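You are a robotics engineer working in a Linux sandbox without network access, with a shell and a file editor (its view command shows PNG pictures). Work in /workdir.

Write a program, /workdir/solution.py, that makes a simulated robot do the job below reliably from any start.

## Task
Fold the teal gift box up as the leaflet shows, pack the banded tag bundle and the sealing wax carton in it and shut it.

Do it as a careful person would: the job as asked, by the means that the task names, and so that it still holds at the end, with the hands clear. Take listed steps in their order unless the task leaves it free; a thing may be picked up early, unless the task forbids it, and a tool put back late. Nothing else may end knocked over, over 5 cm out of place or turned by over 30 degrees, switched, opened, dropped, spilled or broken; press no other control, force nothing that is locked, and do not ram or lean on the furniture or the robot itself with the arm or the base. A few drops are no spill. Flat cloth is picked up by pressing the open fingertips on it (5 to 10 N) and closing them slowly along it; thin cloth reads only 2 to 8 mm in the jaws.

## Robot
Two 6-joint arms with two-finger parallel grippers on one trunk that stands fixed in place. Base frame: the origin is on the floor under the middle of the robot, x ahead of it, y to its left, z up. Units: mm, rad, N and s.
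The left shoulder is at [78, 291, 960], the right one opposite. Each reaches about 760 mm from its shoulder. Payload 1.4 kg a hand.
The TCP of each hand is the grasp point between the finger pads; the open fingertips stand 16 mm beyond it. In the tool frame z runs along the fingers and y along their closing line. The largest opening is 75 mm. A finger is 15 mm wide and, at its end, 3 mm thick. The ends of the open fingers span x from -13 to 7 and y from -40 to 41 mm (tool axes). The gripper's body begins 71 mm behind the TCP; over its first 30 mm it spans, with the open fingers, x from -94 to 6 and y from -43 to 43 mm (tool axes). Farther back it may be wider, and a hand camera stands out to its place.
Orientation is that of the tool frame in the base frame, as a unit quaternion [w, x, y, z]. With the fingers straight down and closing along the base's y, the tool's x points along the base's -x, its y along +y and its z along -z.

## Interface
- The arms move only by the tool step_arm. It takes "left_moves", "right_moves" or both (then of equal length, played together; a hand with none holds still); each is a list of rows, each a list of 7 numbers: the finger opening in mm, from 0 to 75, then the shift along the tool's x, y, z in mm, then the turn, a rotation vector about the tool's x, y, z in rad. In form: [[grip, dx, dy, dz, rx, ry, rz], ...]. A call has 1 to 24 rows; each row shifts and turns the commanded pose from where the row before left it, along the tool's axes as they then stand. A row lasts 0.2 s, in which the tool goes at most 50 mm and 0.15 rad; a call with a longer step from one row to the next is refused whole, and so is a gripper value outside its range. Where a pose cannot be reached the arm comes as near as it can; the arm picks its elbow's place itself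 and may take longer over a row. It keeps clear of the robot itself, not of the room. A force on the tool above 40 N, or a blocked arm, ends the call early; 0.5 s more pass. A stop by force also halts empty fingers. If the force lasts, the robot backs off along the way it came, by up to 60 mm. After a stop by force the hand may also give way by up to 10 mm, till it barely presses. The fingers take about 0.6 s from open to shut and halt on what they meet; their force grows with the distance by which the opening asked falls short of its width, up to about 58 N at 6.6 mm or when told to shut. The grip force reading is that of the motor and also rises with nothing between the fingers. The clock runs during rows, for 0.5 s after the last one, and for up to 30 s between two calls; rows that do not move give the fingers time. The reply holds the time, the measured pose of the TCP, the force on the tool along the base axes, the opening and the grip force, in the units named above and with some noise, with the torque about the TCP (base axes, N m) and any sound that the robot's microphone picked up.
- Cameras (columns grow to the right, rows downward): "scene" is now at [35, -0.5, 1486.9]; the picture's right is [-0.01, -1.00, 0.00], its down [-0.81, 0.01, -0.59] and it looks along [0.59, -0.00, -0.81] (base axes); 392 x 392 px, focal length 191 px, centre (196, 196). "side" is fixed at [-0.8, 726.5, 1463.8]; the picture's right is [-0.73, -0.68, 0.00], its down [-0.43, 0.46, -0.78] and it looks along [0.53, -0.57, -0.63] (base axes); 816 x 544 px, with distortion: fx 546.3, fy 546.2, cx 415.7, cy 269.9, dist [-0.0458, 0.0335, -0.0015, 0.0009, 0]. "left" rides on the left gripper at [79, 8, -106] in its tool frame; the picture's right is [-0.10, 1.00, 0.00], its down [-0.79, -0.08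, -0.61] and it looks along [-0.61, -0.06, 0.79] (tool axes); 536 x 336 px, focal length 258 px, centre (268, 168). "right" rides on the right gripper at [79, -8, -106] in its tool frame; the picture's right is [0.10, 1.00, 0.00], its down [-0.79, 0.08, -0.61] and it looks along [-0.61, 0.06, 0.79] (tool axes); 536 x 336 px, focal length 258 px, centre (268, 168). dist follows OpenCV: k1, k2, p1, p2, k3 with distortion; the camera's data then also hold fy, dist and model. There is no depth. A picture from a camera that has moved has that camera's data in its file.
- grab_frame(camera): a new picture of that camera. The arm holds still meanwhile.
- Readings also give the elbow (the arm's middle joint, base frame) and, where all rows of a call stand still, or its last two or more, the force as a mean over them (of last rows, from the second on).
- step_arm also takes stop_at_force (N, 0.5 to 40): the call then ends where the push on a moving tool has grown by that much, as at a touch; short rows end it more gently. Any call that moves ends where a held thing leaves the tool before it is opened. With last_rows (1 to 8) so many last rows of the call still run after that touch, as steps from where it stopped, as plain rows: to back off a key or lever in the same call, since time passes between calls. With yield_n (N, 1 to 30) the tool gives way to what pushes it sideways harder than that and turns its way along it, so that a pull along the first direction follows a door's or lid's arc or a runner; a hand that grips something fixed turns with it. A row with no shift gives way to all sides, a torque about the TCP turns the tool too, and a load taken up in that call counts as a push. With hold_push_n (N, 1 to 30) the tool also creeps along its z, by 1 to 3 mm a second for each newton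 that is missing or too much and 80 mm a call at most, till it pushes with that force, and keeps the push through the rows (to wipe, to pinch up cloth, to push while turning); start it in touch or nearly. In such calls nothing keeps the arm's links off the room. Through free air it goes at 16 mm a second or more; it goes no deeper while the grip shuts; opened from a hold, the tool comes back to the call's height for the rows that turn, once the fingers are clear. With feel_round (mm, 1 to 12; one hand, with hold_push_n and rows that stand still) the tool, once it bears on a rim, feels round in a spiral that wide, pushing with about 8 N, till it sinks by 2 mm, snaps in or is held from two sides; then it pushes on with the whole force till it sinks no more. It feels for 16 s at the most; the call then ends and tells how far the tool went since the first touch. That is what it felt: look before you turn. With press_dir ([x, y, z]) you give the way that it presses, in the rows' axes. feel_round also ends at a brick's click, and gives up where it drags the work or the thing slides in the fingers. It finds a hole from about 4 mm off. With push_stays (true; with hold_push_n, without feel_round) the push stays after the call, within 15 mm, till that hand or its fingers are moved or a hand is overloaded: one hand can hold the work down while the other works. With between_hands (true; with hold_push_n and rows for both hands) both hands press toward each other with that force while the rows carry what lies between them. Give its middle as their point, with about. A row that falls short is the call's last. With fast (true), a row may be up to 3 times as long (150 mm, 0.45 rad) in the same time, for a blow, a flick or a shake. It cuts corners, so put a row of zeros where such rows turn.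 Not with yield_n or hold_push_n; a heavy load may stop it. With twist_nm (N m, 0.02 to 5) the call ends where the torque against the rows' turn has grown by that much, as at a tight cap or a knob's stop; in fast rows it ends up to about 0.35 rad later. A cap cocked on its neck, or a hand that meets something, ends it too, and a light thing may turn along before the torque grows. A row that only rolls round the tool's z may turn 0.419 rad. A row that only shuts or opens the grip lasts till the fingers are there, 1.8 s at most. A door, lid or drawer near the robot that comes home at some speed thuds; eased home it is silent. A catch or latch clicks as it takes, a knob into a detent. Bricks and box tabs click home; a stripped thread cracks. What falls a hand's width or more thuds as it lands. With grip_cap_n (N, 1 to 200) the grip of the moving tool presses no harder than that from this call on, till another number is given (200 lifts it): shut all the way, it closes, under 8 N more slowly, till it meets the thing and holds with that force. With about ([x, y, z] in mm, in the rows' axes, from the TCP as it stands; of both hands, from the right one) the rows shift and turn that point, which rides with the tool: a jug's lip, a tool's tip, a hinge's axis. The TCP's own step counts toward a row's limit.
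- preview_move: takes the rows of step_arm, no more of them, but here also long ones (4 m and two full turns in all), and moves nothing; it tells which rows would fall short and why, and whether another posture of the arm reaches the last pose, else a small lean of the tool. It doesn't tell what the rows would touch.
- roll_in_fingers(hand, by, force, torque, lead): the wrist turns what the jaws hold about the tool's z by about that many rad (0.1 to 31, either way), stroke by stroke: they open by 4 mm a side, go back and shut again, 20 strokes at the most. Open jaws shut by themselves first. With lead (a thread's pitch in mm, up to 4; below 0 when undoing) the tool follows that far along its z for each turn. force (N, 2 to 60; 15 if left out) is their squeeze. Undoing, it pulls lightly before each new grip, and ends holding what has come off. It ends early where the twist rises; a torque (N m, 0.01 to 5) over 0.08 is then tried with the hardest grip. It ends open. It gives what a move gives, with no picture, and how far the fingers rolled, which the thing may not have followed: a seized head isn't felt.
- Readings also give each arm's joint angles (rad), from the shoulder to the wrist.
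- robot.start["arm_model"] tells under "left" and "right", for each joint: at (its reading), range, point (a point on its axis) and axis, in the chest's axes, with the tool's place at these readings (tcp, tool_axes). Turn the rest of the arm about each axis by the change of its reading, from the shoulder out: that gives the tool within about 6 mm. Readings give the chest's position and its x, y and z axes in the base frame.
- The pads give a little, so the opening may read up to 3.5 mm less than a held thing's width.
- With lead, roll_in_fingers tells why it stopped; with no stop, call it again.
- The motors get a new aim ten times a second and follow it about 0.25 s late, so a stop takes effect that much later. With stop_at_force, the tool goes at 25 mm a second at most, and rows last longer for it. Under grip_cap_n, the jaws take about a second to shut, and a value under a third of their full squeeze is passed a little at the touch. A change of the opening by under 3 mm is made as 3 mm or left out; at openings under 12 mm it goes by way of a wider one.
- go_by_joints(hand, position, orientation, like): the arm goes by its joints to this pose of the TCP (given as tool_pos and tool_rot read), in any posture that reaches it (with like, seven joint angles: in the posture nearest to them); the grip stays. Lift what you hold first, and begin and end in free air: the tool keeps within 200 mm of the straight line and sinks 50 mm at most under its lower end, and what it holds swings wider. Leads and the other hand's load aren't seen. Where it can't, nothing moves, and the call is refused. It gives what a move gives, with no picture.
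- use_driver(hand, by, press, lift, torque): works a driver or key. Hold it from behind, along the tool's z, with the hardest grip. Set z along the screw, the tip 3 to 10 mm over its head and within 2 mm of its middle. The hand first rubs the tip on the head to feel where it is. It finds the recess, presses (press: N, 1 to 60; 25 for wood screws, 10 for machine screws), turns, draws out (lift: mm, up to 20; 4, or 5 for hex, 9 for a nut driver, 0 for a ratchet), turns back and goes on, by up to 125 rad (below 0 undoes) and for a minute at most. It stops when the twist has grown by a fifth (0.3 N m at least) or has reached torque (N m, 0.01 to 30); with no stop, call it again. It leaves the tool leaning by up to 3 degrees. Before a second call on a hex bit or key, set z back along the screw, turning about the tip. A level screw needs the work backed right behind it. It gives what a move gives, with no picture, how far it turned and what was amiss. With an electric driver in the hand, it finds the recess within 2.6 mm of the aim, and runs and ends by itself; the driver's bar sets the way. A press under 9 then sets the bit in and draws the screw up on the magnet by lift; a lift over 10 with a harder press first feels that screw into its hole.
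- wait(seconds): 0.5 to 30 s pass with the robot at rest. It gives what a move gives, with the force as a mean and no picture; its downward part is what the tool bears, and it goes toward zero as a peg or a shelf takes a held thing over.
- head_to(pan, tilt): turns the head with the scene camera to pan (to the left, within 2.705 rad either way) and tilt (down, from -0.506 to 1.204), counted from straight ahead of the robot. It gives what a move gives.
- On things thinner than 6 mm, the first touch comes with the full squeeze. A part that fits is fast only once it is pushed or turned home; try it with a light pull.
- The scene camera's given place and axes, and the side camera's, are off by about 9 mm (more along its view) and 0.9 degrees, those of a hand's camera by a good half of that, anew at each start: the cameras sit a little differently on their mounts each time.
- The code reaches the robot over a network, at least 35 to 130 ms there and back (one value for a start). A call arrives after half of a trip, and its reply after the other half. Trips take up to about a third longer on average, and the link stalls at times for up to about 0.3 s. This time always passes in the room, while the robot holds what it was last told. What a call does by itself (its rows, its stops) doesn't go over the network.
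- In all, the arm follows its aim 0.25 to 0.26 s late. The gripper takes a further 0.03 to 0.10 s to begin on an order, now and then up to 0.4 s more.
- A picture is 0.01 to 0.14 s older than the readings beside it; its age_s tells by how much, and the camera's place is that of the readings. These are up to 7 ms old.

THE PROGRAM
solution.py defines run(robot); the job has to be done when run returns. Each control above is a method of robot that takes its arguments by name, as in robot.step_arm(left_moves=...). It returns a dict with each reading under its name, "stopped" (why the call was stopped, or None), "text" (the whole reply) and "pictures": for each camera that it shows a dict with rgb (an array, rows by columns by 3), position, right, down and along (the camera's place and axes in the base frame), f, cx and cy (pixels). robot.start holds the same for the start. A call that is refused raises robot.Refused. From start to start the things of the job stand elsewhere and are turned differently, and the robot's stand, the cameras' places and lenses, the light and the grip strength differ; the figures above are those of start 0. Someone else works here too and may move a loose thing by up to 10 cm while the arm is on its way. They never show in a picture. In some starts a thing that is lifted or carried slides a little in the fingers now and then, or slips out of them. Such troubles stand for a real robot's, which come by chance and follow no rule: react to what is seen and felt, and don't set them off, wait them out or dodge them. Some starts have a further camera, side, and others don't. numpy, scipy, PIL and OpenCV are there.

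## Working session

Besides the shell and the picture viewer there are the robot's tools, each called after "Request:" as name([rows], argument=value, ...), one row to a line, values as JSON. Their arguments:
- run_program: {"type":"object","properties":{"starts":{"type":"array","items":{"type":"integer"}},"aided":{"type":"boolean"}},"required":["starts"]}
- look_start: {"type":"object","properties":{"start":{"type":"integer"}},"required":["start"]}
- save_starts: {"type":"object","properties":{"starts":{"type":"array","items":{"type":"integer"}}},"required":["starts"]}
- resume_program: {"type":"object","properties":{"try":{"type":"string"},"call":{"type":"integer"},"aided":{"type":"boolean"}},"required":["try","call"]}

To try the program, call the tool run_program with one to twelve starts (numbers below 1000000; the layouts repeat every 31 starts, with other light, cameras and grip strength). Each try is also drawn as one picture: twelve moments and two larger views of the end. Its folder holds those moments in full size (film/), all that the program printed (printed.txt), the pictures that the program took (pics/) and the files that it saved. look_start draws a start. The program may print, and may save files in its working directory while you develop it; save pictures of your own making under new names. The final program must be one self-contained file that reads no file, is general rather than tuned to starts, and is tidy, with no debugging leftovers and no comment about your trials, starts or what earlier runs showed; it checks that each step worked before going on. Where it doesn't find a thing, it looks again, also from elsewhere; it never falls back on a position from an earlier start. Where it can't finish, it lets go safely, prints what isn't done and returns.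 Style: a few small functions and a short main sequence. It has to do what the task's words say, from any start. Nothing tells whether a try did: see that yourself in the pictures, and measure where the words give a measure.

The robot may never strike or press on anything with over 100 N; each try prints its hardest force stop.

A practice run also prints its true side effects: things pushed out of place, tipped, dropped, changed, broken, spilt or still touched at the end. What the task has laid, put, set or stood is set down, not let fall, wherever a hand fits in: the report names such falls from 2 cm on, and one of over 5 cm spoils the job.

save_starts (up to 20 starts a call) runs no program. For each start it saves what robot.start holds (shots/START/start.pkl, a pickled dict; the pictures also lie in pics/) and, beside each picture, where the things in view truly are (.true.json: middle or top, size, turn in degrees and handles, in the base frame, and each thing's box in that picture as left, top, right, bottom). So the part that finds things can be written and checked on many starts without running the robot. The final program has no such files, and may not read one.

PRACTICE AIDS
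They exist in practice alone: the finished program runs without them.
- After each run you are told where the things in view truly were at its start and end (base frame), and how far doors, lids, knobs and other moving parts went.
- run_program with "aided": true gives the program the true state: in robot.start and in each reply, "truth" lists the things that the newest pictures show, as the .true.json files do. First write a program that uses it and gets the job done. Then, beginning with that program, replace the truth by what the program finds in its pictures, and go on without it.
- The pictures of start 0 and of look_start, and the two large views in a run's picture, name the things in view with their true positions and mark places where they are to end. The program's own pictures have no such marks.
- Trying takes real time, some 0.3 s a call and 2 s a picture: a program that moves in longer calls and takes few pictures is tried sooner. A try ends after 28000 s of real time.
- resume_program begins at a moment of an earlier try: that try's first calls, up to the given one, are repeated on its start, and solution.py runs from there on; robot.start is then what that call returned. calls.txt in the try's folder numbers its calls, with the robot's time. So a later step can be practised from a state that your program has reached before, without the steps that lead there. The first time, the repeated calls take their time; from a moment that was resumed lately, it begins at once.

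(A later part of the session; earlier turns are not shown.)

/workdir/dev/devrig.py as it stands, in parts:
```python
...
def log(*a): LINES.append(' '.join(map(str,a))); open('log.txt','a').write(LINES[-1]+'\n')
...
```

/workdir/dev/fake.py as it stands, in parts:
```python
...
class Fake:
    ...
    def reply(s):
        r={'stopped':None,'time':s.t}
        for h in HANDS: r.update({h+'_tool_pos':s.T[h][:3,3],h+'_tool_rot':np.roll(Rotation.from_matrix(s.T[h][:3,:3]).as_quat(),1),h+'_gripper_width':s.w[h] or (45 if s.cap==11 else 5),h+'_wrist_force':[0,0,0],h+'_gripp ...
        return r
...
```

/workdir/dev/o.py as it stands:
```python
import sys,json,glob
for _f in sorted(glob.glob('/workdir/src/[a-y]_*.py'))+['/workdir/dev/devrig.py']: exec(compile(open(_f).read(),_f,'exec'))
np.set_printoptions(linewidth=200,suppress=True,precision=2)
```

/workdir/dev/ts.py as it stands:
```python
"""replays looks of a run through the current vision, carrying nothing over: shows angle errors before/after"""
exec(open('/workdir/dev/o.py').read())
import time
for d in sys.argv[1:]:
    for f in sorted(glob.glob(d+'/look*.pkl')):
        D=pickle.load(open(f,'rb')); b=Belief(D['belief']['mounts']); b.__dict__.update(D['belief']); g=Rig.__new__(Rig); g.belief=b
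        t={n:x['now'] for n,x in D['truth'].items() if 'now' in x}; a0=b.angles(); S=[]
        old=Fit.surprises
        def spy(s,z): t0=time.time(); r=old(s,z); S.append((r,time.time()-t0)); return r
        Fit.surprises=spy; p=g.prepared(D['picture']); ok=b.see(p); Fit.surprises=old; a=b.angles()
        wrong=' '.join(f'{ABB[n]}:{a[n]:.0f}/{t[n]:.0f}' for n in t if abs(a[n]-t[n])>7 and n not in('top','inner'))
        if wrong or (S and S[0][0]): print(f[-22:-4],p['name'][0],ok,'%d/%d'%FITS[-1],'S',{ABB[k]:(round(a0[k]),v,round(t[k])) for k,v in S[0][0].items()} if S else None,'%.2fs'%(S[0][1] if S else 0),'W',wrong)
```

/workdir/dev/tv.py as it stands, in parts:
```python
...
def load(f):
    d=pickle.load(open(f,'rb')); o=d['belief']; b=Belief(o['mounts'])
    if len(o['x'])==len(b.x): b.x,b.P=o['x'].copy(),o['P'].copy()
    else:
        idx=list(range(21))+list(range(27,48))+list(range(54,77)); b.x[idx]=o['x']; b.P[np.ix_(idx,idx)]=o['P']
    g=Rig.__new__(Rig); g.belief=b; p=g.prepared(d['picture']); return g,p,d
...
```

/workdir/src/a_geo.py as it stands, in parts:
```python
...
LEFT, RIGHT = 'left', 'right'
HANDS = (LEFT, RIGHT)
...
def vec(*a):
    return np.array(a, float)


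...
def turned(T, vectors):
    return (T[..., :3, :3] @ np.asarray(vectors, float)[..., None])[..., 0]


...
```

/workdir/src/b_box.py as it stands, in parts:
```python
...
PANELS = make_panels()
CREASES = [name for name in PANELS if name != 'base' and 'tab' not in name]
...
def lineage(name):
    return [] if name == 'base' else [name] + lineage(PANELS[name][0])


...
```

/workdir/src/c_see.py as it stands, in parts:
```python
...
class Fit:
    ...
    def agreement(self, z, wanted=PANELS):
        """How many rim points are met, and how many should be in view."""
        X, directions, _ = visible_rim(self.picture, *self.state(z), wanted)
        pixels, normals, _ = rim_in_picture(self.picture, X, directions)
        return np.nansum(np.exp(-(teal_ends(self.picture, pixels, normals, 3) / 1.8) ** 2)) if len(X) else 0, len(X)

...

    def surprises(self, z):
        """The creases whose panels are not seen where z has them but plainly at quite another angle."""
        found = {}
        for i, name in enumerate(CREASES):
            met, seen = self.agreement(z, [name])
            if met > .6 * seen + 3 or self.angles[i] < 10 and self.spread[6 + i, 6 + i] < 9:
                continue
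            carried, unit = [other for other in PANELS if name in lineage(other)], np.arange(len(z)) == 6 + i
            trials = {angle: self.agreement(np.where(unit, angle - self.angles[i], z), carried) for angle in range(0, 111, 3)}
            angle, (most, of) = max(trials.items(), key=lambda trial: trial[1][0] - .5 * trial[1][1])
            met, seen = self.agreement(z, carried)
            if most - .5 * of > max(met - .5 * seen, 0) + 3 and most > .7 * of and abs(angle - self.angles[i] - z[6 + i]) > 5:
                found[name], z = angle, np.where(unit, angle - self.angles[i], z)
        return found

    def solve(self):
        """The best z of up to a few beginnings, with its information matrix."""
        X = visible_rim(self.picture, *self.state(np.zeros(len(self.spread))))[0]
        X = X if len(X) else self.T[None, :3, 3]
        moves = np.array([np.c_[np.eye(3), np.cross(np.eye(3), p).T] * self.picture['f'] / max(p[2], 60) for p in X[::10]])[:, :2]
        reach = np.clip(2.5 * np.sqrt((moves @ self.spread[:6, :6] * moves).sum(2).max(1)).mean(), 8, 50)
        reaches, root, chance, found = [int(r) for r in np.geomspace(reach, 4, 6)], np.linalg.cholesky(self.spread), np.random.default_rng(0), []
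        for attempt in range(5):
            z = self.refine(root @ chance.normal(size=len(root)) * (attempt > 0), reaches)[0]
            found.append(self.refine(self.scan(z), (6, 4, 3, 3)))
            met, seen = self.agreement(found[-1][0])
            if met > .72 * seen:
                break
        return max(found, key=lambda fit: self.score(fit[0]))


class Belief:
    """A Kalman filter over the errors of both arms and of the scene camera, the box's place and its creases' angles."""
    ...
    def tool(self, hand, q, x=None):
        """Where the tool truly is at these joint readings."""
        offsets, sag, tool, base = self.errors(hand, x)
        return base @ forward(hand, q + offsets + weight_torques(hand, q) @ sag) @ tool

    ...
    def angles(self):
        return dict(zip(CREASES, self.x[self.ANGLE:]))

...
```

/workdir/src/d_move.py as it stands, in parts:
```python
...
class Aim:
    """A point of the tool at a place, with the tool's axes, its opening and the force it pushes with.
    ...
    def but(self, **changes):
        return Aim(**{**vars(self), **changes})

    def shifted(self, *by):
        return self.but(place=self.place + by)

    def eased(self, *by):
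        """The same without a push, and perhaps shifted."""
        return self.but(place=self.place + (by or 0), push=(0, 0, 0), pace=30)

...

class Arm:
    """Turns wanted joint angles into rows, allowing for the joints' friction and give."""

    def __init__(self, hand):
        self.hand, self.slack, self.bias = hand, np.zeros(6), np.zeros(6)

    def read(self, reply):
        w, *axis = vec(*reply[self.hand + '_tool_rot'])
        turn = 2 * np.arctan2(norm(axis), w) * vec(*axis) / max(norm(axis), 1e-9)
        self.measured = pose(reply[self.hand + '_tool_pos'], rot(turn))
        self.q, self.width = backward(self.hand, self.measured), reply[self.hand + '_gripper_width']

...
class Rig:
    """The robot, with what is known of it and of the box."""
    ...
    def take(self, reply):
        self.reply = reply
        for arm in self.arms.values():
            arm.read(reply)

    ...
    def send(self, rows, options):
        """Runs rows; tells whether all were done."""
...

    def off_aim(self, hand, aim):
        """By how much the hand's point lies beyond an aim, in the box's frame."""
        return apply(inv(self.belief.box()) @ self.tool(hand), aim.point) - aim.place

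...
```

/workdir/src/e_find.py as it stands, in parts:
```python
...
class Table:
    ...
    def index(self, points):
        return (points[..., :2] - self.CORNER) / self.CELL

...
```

View /workdir/v/out.png

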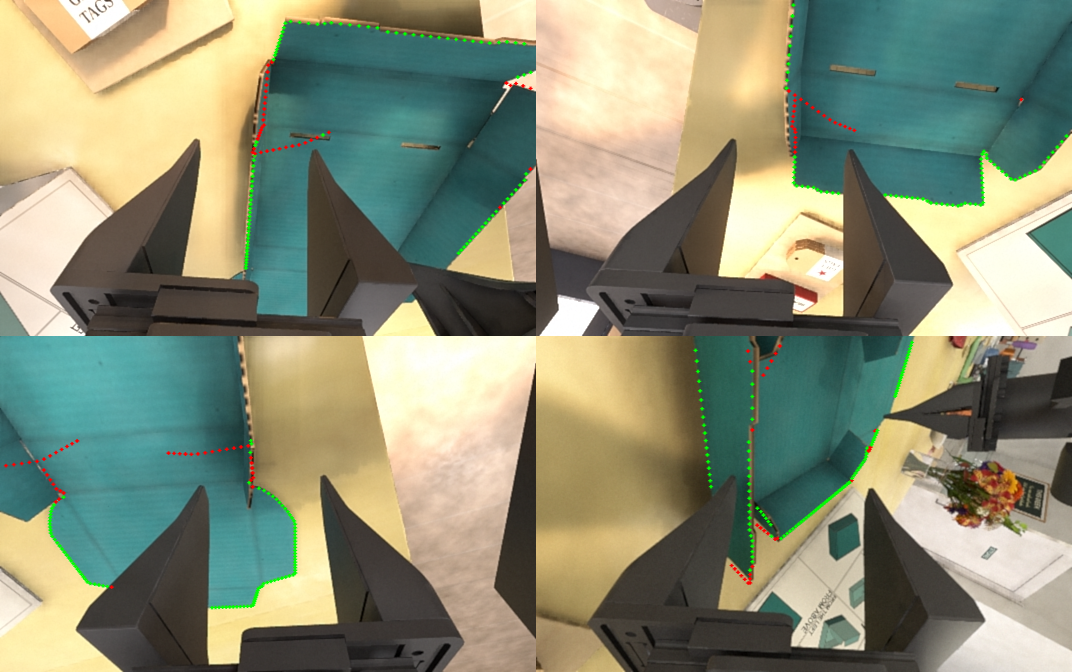

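```bash
cd /workdir; python3 - <<'E'
p='/workdir/src/c_see.py'; s=open(p).read()
a=s.index('    def surprises('); b=s.index('    def solve(')
s=s[:a]+'''    def surprises(self, z):
        """The folded creases whose panels are plainly not where z has them, with the angles that suit the picture best."""
        found = {}
        for i, name in enumerate(CREASES):
            carried, now = [other for other in PANELS if name in lineage(other)], self.angles[i] + z[6 + i]
            met, seen = self.agreement(z, carried) if now > 10 and name != 'top' else (0, 0)
            if met >= .5 * seen - 2:
                continue
            trials = {angle: z + (angle - now) * (np.arange(len(z)) == 6 + i) for angle in range(0, 111, 3)}
            scores = {angle: vec(1, -.5) @ self.agreement(trial, carried) - .01 * abs(angle - now) for angle, trial in trials.items()}
            angle = max(scores, key=scores.get)
            if scores[angle] > max(met - .5 * seen + 4, -2):
                found[name], z = angle, trials[angle]
        return found

'''+s[b:]
open(p,'w').write(s)
E
python3 dev/ts.py runs/049_start{2,7,12,0,23,3} 2>&1 | grep -v "S {}.*W near:[0-9/]*$" | grep "S {'\|look153\|look212\|look239\|look183\|look191\|look218\|look231" | cut -c1-170
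```

```text
049_start2/look139 l True 95/116 S {'near': (67, 81, 78)} 0.07s W 
049_start2/look153 r True 109/121 S {'ffe': (67, 0, 0)} 0.05s W 
049_start2/look158 l True 110/125 S {'ffe': (66, 0, 0)} 0.06s W 
049_start2/look167 l True 107/126 S {'ffe': (66, 0, 0), 'near': (65, 81, 78)} 0.18s W 
049_start2/look183 l True 119/140 S {'fbe': (88, 3, 2)} 0.14s W near:65/78 ffe:66/-0
049_start2/look188 l True 102/112 S {'ffe': (66, 0, 0), 'near': (65, 78, 78)} 0.12s W fbe:88/2
049_start2/look189 l True 96/126 S {'ffe': (66, 0, 0)} 0.06s W fbe:88/2
049_start2/look197 l True 100/124 S {'ffe': (66, 0, 0)} 0.06s W fbe:88/2
049_start2/look212 r True 86/90 S {'ffe': (66, 0, 0), 'nfe': (67, 9, 7)} 0.25s W fbe:88/2
049_start2/look217 l True 98/106 S {'ffe': (66, 0, 0), 'nfe': (65, 6, 7)} 0.16s W fbe:88/2
049_start2/look225 l True 96/107 S {'ffe': (65, 0, 0), 'nfe': (64, 6, 7)} 0.10s W fbe:88/2
049_start2/look239 l True 109/120 S {'fbe': (88, 3, 2), 'nbe': (88, 6, 8)} 0.20s W nfe:62/6 ffe:65/-0
049_start2/look243 r True 123/136 S {'inner': (27, 24, 51), 'ffe': (65, 0, 0)} 0.11s W nbe:87/8 nfe:62/6 fbe:76/2
049_start2/look247 r True 83/94 S {'inner': (27, 24, 51), 'ffe': (64, 0, 0)} 0.11s W nbe:87/8 nfe:62/6 fbe:72/2
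049_start7/look078 l True 67/76 S {'fw': (92, 72, 72)} 0.05s W 
049_start7/look083 l True 65/73 S {'fw': (92, 72, 72)} 0.05s W 
049_start7/look088 l True 68/79 S {'fw': (92, 72, 72)} 0.05s W 
049_start7/look092 l True 65/79 S {'fw': (91, 72, 72)} 0.05s W 
049_start7/look096 l True 111/143 S {'fw': (90, 72, 72)} 0.07s W 
049_start7/look105 l True 144/197 S {'flap': (62, 90, 59)} 0.05s W flap:93/59 fw:81/72
049_start7/look109 l True 119/169 S {'flap': (61, 90, 59)} 0.05s W flap:90/59 fw:81/72
49_start12/look140 r True 171/217 S {'inner': (23, 18, 55)} 0.08s W 
49_start12/look143 r True 136/180 S {'inner': (23, 18, 55)} 0.06s W 
49_start12/look239 r True 117/153 S {} 0.01s W near:79/68 far:80/70
049_start0/look180 r True 188/215 S {'inner': (23, 6, 43)} 0.13s W 
049_start0/look185 r True 129/152 S {'inner': (22, 15, 43)} 0.10s W 
049_start0/look191 r True 130/142 S {'ffe': (67, 0, -1)} 0.21s W 
049_start0/look196 l True 108/127 S {'ffe': (70, 0, -1)} 0.08s W 
049_start0/look204 l True 115/127 S {'ffe': (65, 0, -1)} 0.08s W 
049_start0/look212 l True 43/51 S {} 0.01s W ffe:66/-1
049_start0/look218 l True 100/103 S {'fbe': (88, 0, 1)} 0.07s W ffe:66/-1
049_start0/look231 r True 60/74 S {'nfe': (67, 9, 5)} 0.11s W ffe:67/-1 fbe:111/1
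049_start0/look246 l True 108/113 S {'fbe': (111, 3, 1)} 0.20s W nfe:60/5 ffe:66/-1
049_start0/look250 r True 92/131 S {'inner': (23, 15, 43), 'ffe': (66, 48, -1)} 0.38s W nfe:61/5 ffe:48/-1 fbe:110/1
049_start0/look254 r True 74/106 S {'inner': (23, 15, 43), 'ffe': (66, 48, -1)} 0.20s W nfe:60/5 ffe:48/-1 fbe:112/1
049_start0/look255 r True 91/119 S {'ffe': (66, 0, -1), 'fbe': (112, 3, 1)} 0.35s W nfe:60/5
049_start0/look265 r True 111/122 S {'ffe': (66, 0, -1), 'fbe': (110, 3, 1)} 0.27s W nfe:60/5
049_start0/look267 r True 138/165 S {'ffe': (66, 0, -1), 'fbe': (110, 3, 1)} 0.30s W nfe:60/5
049_start0/look270 r True 117/143 S {'ffe': (66, 0, -1), 'fbe': (109, 3, 1)} 0.29s W nfe:60/5
49_start23/look250 r True 91/102 S {'nfe': (67, 0, 0)} 0.10s W 
49_start23/look271 l True 79/92 S {'nfe': (68, 0, 0)} 0.09s W nbe:86/1
```

```bash
cd /workdir; python3 - <<'E'
p='/workdir/src/c_see.py'; s=open(p).read()
s=s.replace("if now > 10 and name != 'top' else (0, 0)","if now > 10 and name.startswith(('near', 'far')) else (0, 0)")
s=s.replace("for angle in range(0, 111, 3)}\n            scores","for angle in range(0, 97, 3)}\n            scores")
s=s.replace('"""The folded creases whose panels are plainly not where z has them, with the angles that suit the picture best."""','"""The folded sides, ears and wings that are plainly not where z has them, with the angles that suit the picture best."""')
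open(p,'w').write(s)

p='/workdir/src/d_move.py'; s=open(p).read()
s=s.replace('''class Arm:
''','''def landing(aim):
    """Comes down on a spot without a push, which would lead the soft arm astray in the air, and presses only then."""
    touch = aim.eased(0, 0, -3).but(pace=5)
    return [aim.eased(0, 0, 9), touch, touch.shifted(0, 0, -.3), aim.but(push=aim.push * min(1, 5 / norm(aim.push))), aim]


class Arm:
''')
s=s.replace('''    def off_aim(self''','''    def squeeze(self, hand, opening, force):
        """Shuts the jaws to an opening, with at most that force, while the arm keeps still; gives their width."""
        self.arms[hand].opening = opening
        self.send({hand: [[float(opening), 0, 0, 0, 0, 0, 0]]}, {'grip_cap_n': force})
        return self.arms[hand].width

    def outer_share(self, hand, aim):
        """What share of a downward push is borne by the finger that does not hold the aim's point."""
        across = turned(self.tool(hand), -2 * aim.point * (0, 1, 0)) / 1000
        force, torque = (vec(*self.reply[hand + key]) for key in ('_wrist_force', '_wrist_torque'))
        full = np.cross(across, (0, 0, max(force[2], 10)))
        return .5 + torque @ full / (full @ full)

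    def off_aim(self''')
open(p,'w').write(s)
E
python3 - <<'E'
exec(open('/workdir/dev/o.py').read())
L=pickle.load(open('/workdir/runs/049_start12/log.pkl','rb')); c={x[0]:x for x in L}
for n,k in ((35,34),(40,39),(71,70),(103,102)):
    D=pickle.load(open(f'/workdir/runs/049_start12/look{k:03d}.pkl','rb')); b=Belief(D['belief']['mounts']); b.__dict__.update(D['belief'])
    g=Rig.__new__(Rig); g.belief=b; g.arms={h:Arm(h) for h in HANDS}; g.take(c[n][3])
    print(n,g.outer_share(LEFT,Aim((0,0,0),np.eye(3),66,(0,33,16))),len(c[n+1][2]['left_moves']),c[n+1][2]['left_moves'])
E
```

```text
35 0.9692958852249827 1 [[12.769116244213865, 0.0, -0.0, 0.0, -0.0, -0.0, -0.0]]
40 0.935433323512072 1 [[12.95683338731263, 0.0, 0.0, 0.0, -0.0, 0.0, -0.0]]
71 -0.052150607910837476 1 [[14.17760464041166, 0.0, 0.0, 0.0, 0.0, 0.0, -0.0]]
103 0.9211667720915911 1 [[34.30401526164709, 0.0, 0.0, 0.0, 0.0, -0.0, -0.0]]
```

```bash
cd /workdir; python3 - <<'E'
import pickle
L=pickle.load(open('/workdir/runs/049_start12/log.pkl','rb')); c={x[0]:x for x in L}
for n in list(range(34,53))+[131,132,133,134]:
    x=c[n]; k=x[2]; print(n,x[1],round(x[3].get('time',0),2),len(k.get('left_moves',[])),{a:b for a,b in k.items() if 'moves' not in a}, [round(r[0]) for r in k.get('left_moves',[])][:4], round(x[3].get('left_gripper_width',0),1))
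E
```

```text
34 grab_frame 0 0 {'camera': 'left'} [] 0
35 step_arm 46.5 11 {'grip_cap_n': 200} [75, 75, 75, 75] 66.4
36 step_arm 52.0 1 {'grip_cap_n': 13} [13] 51.2
37 step_arm 57.3 23 {'grip_cap_n': 17} [13, 13, 13, 13] 74.8
38 step_arm 58.5 3 {'grip_cap_n': 17} [75, 75, 75] 74.8
39 grab_frame 0 0 {'camera': 'left'} [] 0
40 step_arm 62.0 11 {'grip_cap_n': 200} [75, 75, 75, 75] 66.0
41 step_arm 67.7 1 {'grip_cap_n': 13} [13] 52.0
42 step_arm 73.1 23 {'grip_cap_n': 17} [13, 13, 13, 13] 74.4
43 step_arm 74.3 3 {'grip_cap_n': 17} [75, 75, 75] 74.4
44 grab_frame 0 0 {'camera': 'left'} [] 0
45 step_arm 77.6 11 {'grip_cap_n': 200} [75, 75, 75, 75] 68.8
46 step_arm 83.2 1 {'grip_cap_n': 19} [16] 68.4
47 step_arm 88.4 23 {'grip_cap_n': 21} [16, 16, 16, 16] 74.4
48 step_arm 89.6 3 {'grip_cap_n': 21} [75, 75, 75] 74.4
49 grab_frame 0 0 {'camera': 'left'} [] 0
50 step_arm 93.0 11 {'grip_cap_n': 200} [75, 75, 75, 75] 68.4
51 step_arm 96.2 1 {'grip_cap_n': 28} [21] 21.6
52 step_arm 101.4 23 {'grip_cap_n': 28} [21, 21, 21, 21] 75.2
131 grab_frame 0 0 {'camera': 'side'} [] 0
132 step_arm 310.9 1 {'grip_cap_n': 32} [0] 2.4
133 step_arm 311.7 1 {} [0] 2.4
134 grab_frame 0 0 {'camera': 'side'} [] 0
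```

```bash
cd /workdir; grep -A7 "SHIFT \[396 239" runs/049_start3/log.txt | cut -c1-150; grep -A6 "SHIFT \[500 197" runs/049_start0/log.txt | cut -c1-150;  grep -A6 "SHIFT" runs/049_start7/log.txt | cut -c1-150 | tail -8; grep -B1 -A9 "draw" runs/049_start14/log.txt | cut -c1-150 | head -40
```

```text
52 95s SHIFT [396 239 30] -> [486 159 30] 
56 103s look l 147/157 d[1 2 0] E[-5 6 1]  | 
58 105s   l above+down+hold e[-7 2 -2] g0/46  
61 109s look l 131/146 d[-1 -19 -1] E[-2 5 1]  | box[468 180 30]
  > fold_move l al0 pi-20 fl1 le0 s0.10 c0.04 pair0.10
65 113s look l 86/102 d[2 -3 -1] E[-4 6 1]  | 
66 116s   l above+land e[-6 -6 -2] g66/0  
67 121s   l grip e[-8 -4 -2] g58/10  
66 133s SHIFT [500 197 -11] -> [470 237 -11] 
68 138s   l above+down+hold e[-17 1 -2] g0/13  box[500 196 -11]
71 141s look l 136/156 d[-26 10 -0]   | box[488 214 -12]
  > fold_move l al35 pi10 fl0 le0 s0.02 c0.03 pair0.02
72 144s   l above+land e[-7 2 -3] g75/0  
   UNREACHABLE left -0.04 [0.12 1.21 0.96 1.58 1.47 1.52]
74 152s   l fold+more+free e[-1 -1 0] g74/0  near=69
92 196s SHIFT [443 145 34] -> [413 225 34] 
96 202s look l 101/143 d[1 3 -0] E[-17 5 1] W fw:90/72 | 
98 204s   l above+down+hold e[-3 6 -4] g0/0  
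101 208s look l 98/138 d[1 26 -0] E[-17 8 -0] W fw:84/72 | box[437 192 33]
== crease_lid
  > crease_move l pi0 fl0 s0.10 c0.00 pair0.05
  > press_move r sp1 ro-80 le48 to35 s0.06 c0.03 pair0.00
  > put_move r sl0 tu0 ti-7 pi-40 s0.10 c0.00 pair0.00
  > draw_nearer r le50 ro-90 s0.05 c0.03 pair0.05
61 84s   r above+down+draw+free e[-0 -2 -2] g0/43  bundle[742 -152 764 77] board[697 -139 753 76]
  > plan_transfer r fl0 sk0 ti-7 pi-40 s-0.96 c0.05 pair0.00
  > put_move r sl0 tu0 ti-7 pi-40 s0.10 c0.00 pair0.00
  > draw_nearer r le50 ro90 s0.05 c0.03 pair0.05
65 95s   r above+down+draw+free e[1 -3 -3] g0/40  bundle[737 -155 764 76]
  > plan_transfer r fl0 sk0 ti-7 pi-40 s-0.95 c0.05 pair0.00
  > put_move r sl0 tu0 ti-7 pi-40 s0.10 c0.00 pair0.00
  > draw_nearer r le45 ro90 s0.06 c0.02 pair0.06
69 106s   r above+down+draw+free e[0 -1 -4] g0/43  bundle[681 -170 764 75]
  > plan_transfer r fl0 sk-15 ti-12 pi-40 s-0.01 c0.10 pair0.00
  > put_move r sl0 tu0 ti-12 pi-40 s0.10 c0.00 pair0.00
74 114s locate bundle r 0.22 [674 -173 74] true[681 -170 764 75] 
76 116s   r above+down e[-2 -2 -1] g75/0  
77 119s   r grip e[-1 -1 -2] g48/13  bundle[681 -172 764 65] board[693 -140 753 75]
79 121s   r lift e[-4 -2 -10] g48/13  bundle[677 -172 819 65]
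81 123s look r 131/180 d[-0 -1 -1] E[-6 6 1]  | bundle[494 102 817 104]
83 126s   r above+down e[-3 -0 -1] g48/13  bundle[494 104 761 104]
85 128s look r 177/182 d[-0 1 0] E[-6 5 1]  | 
```

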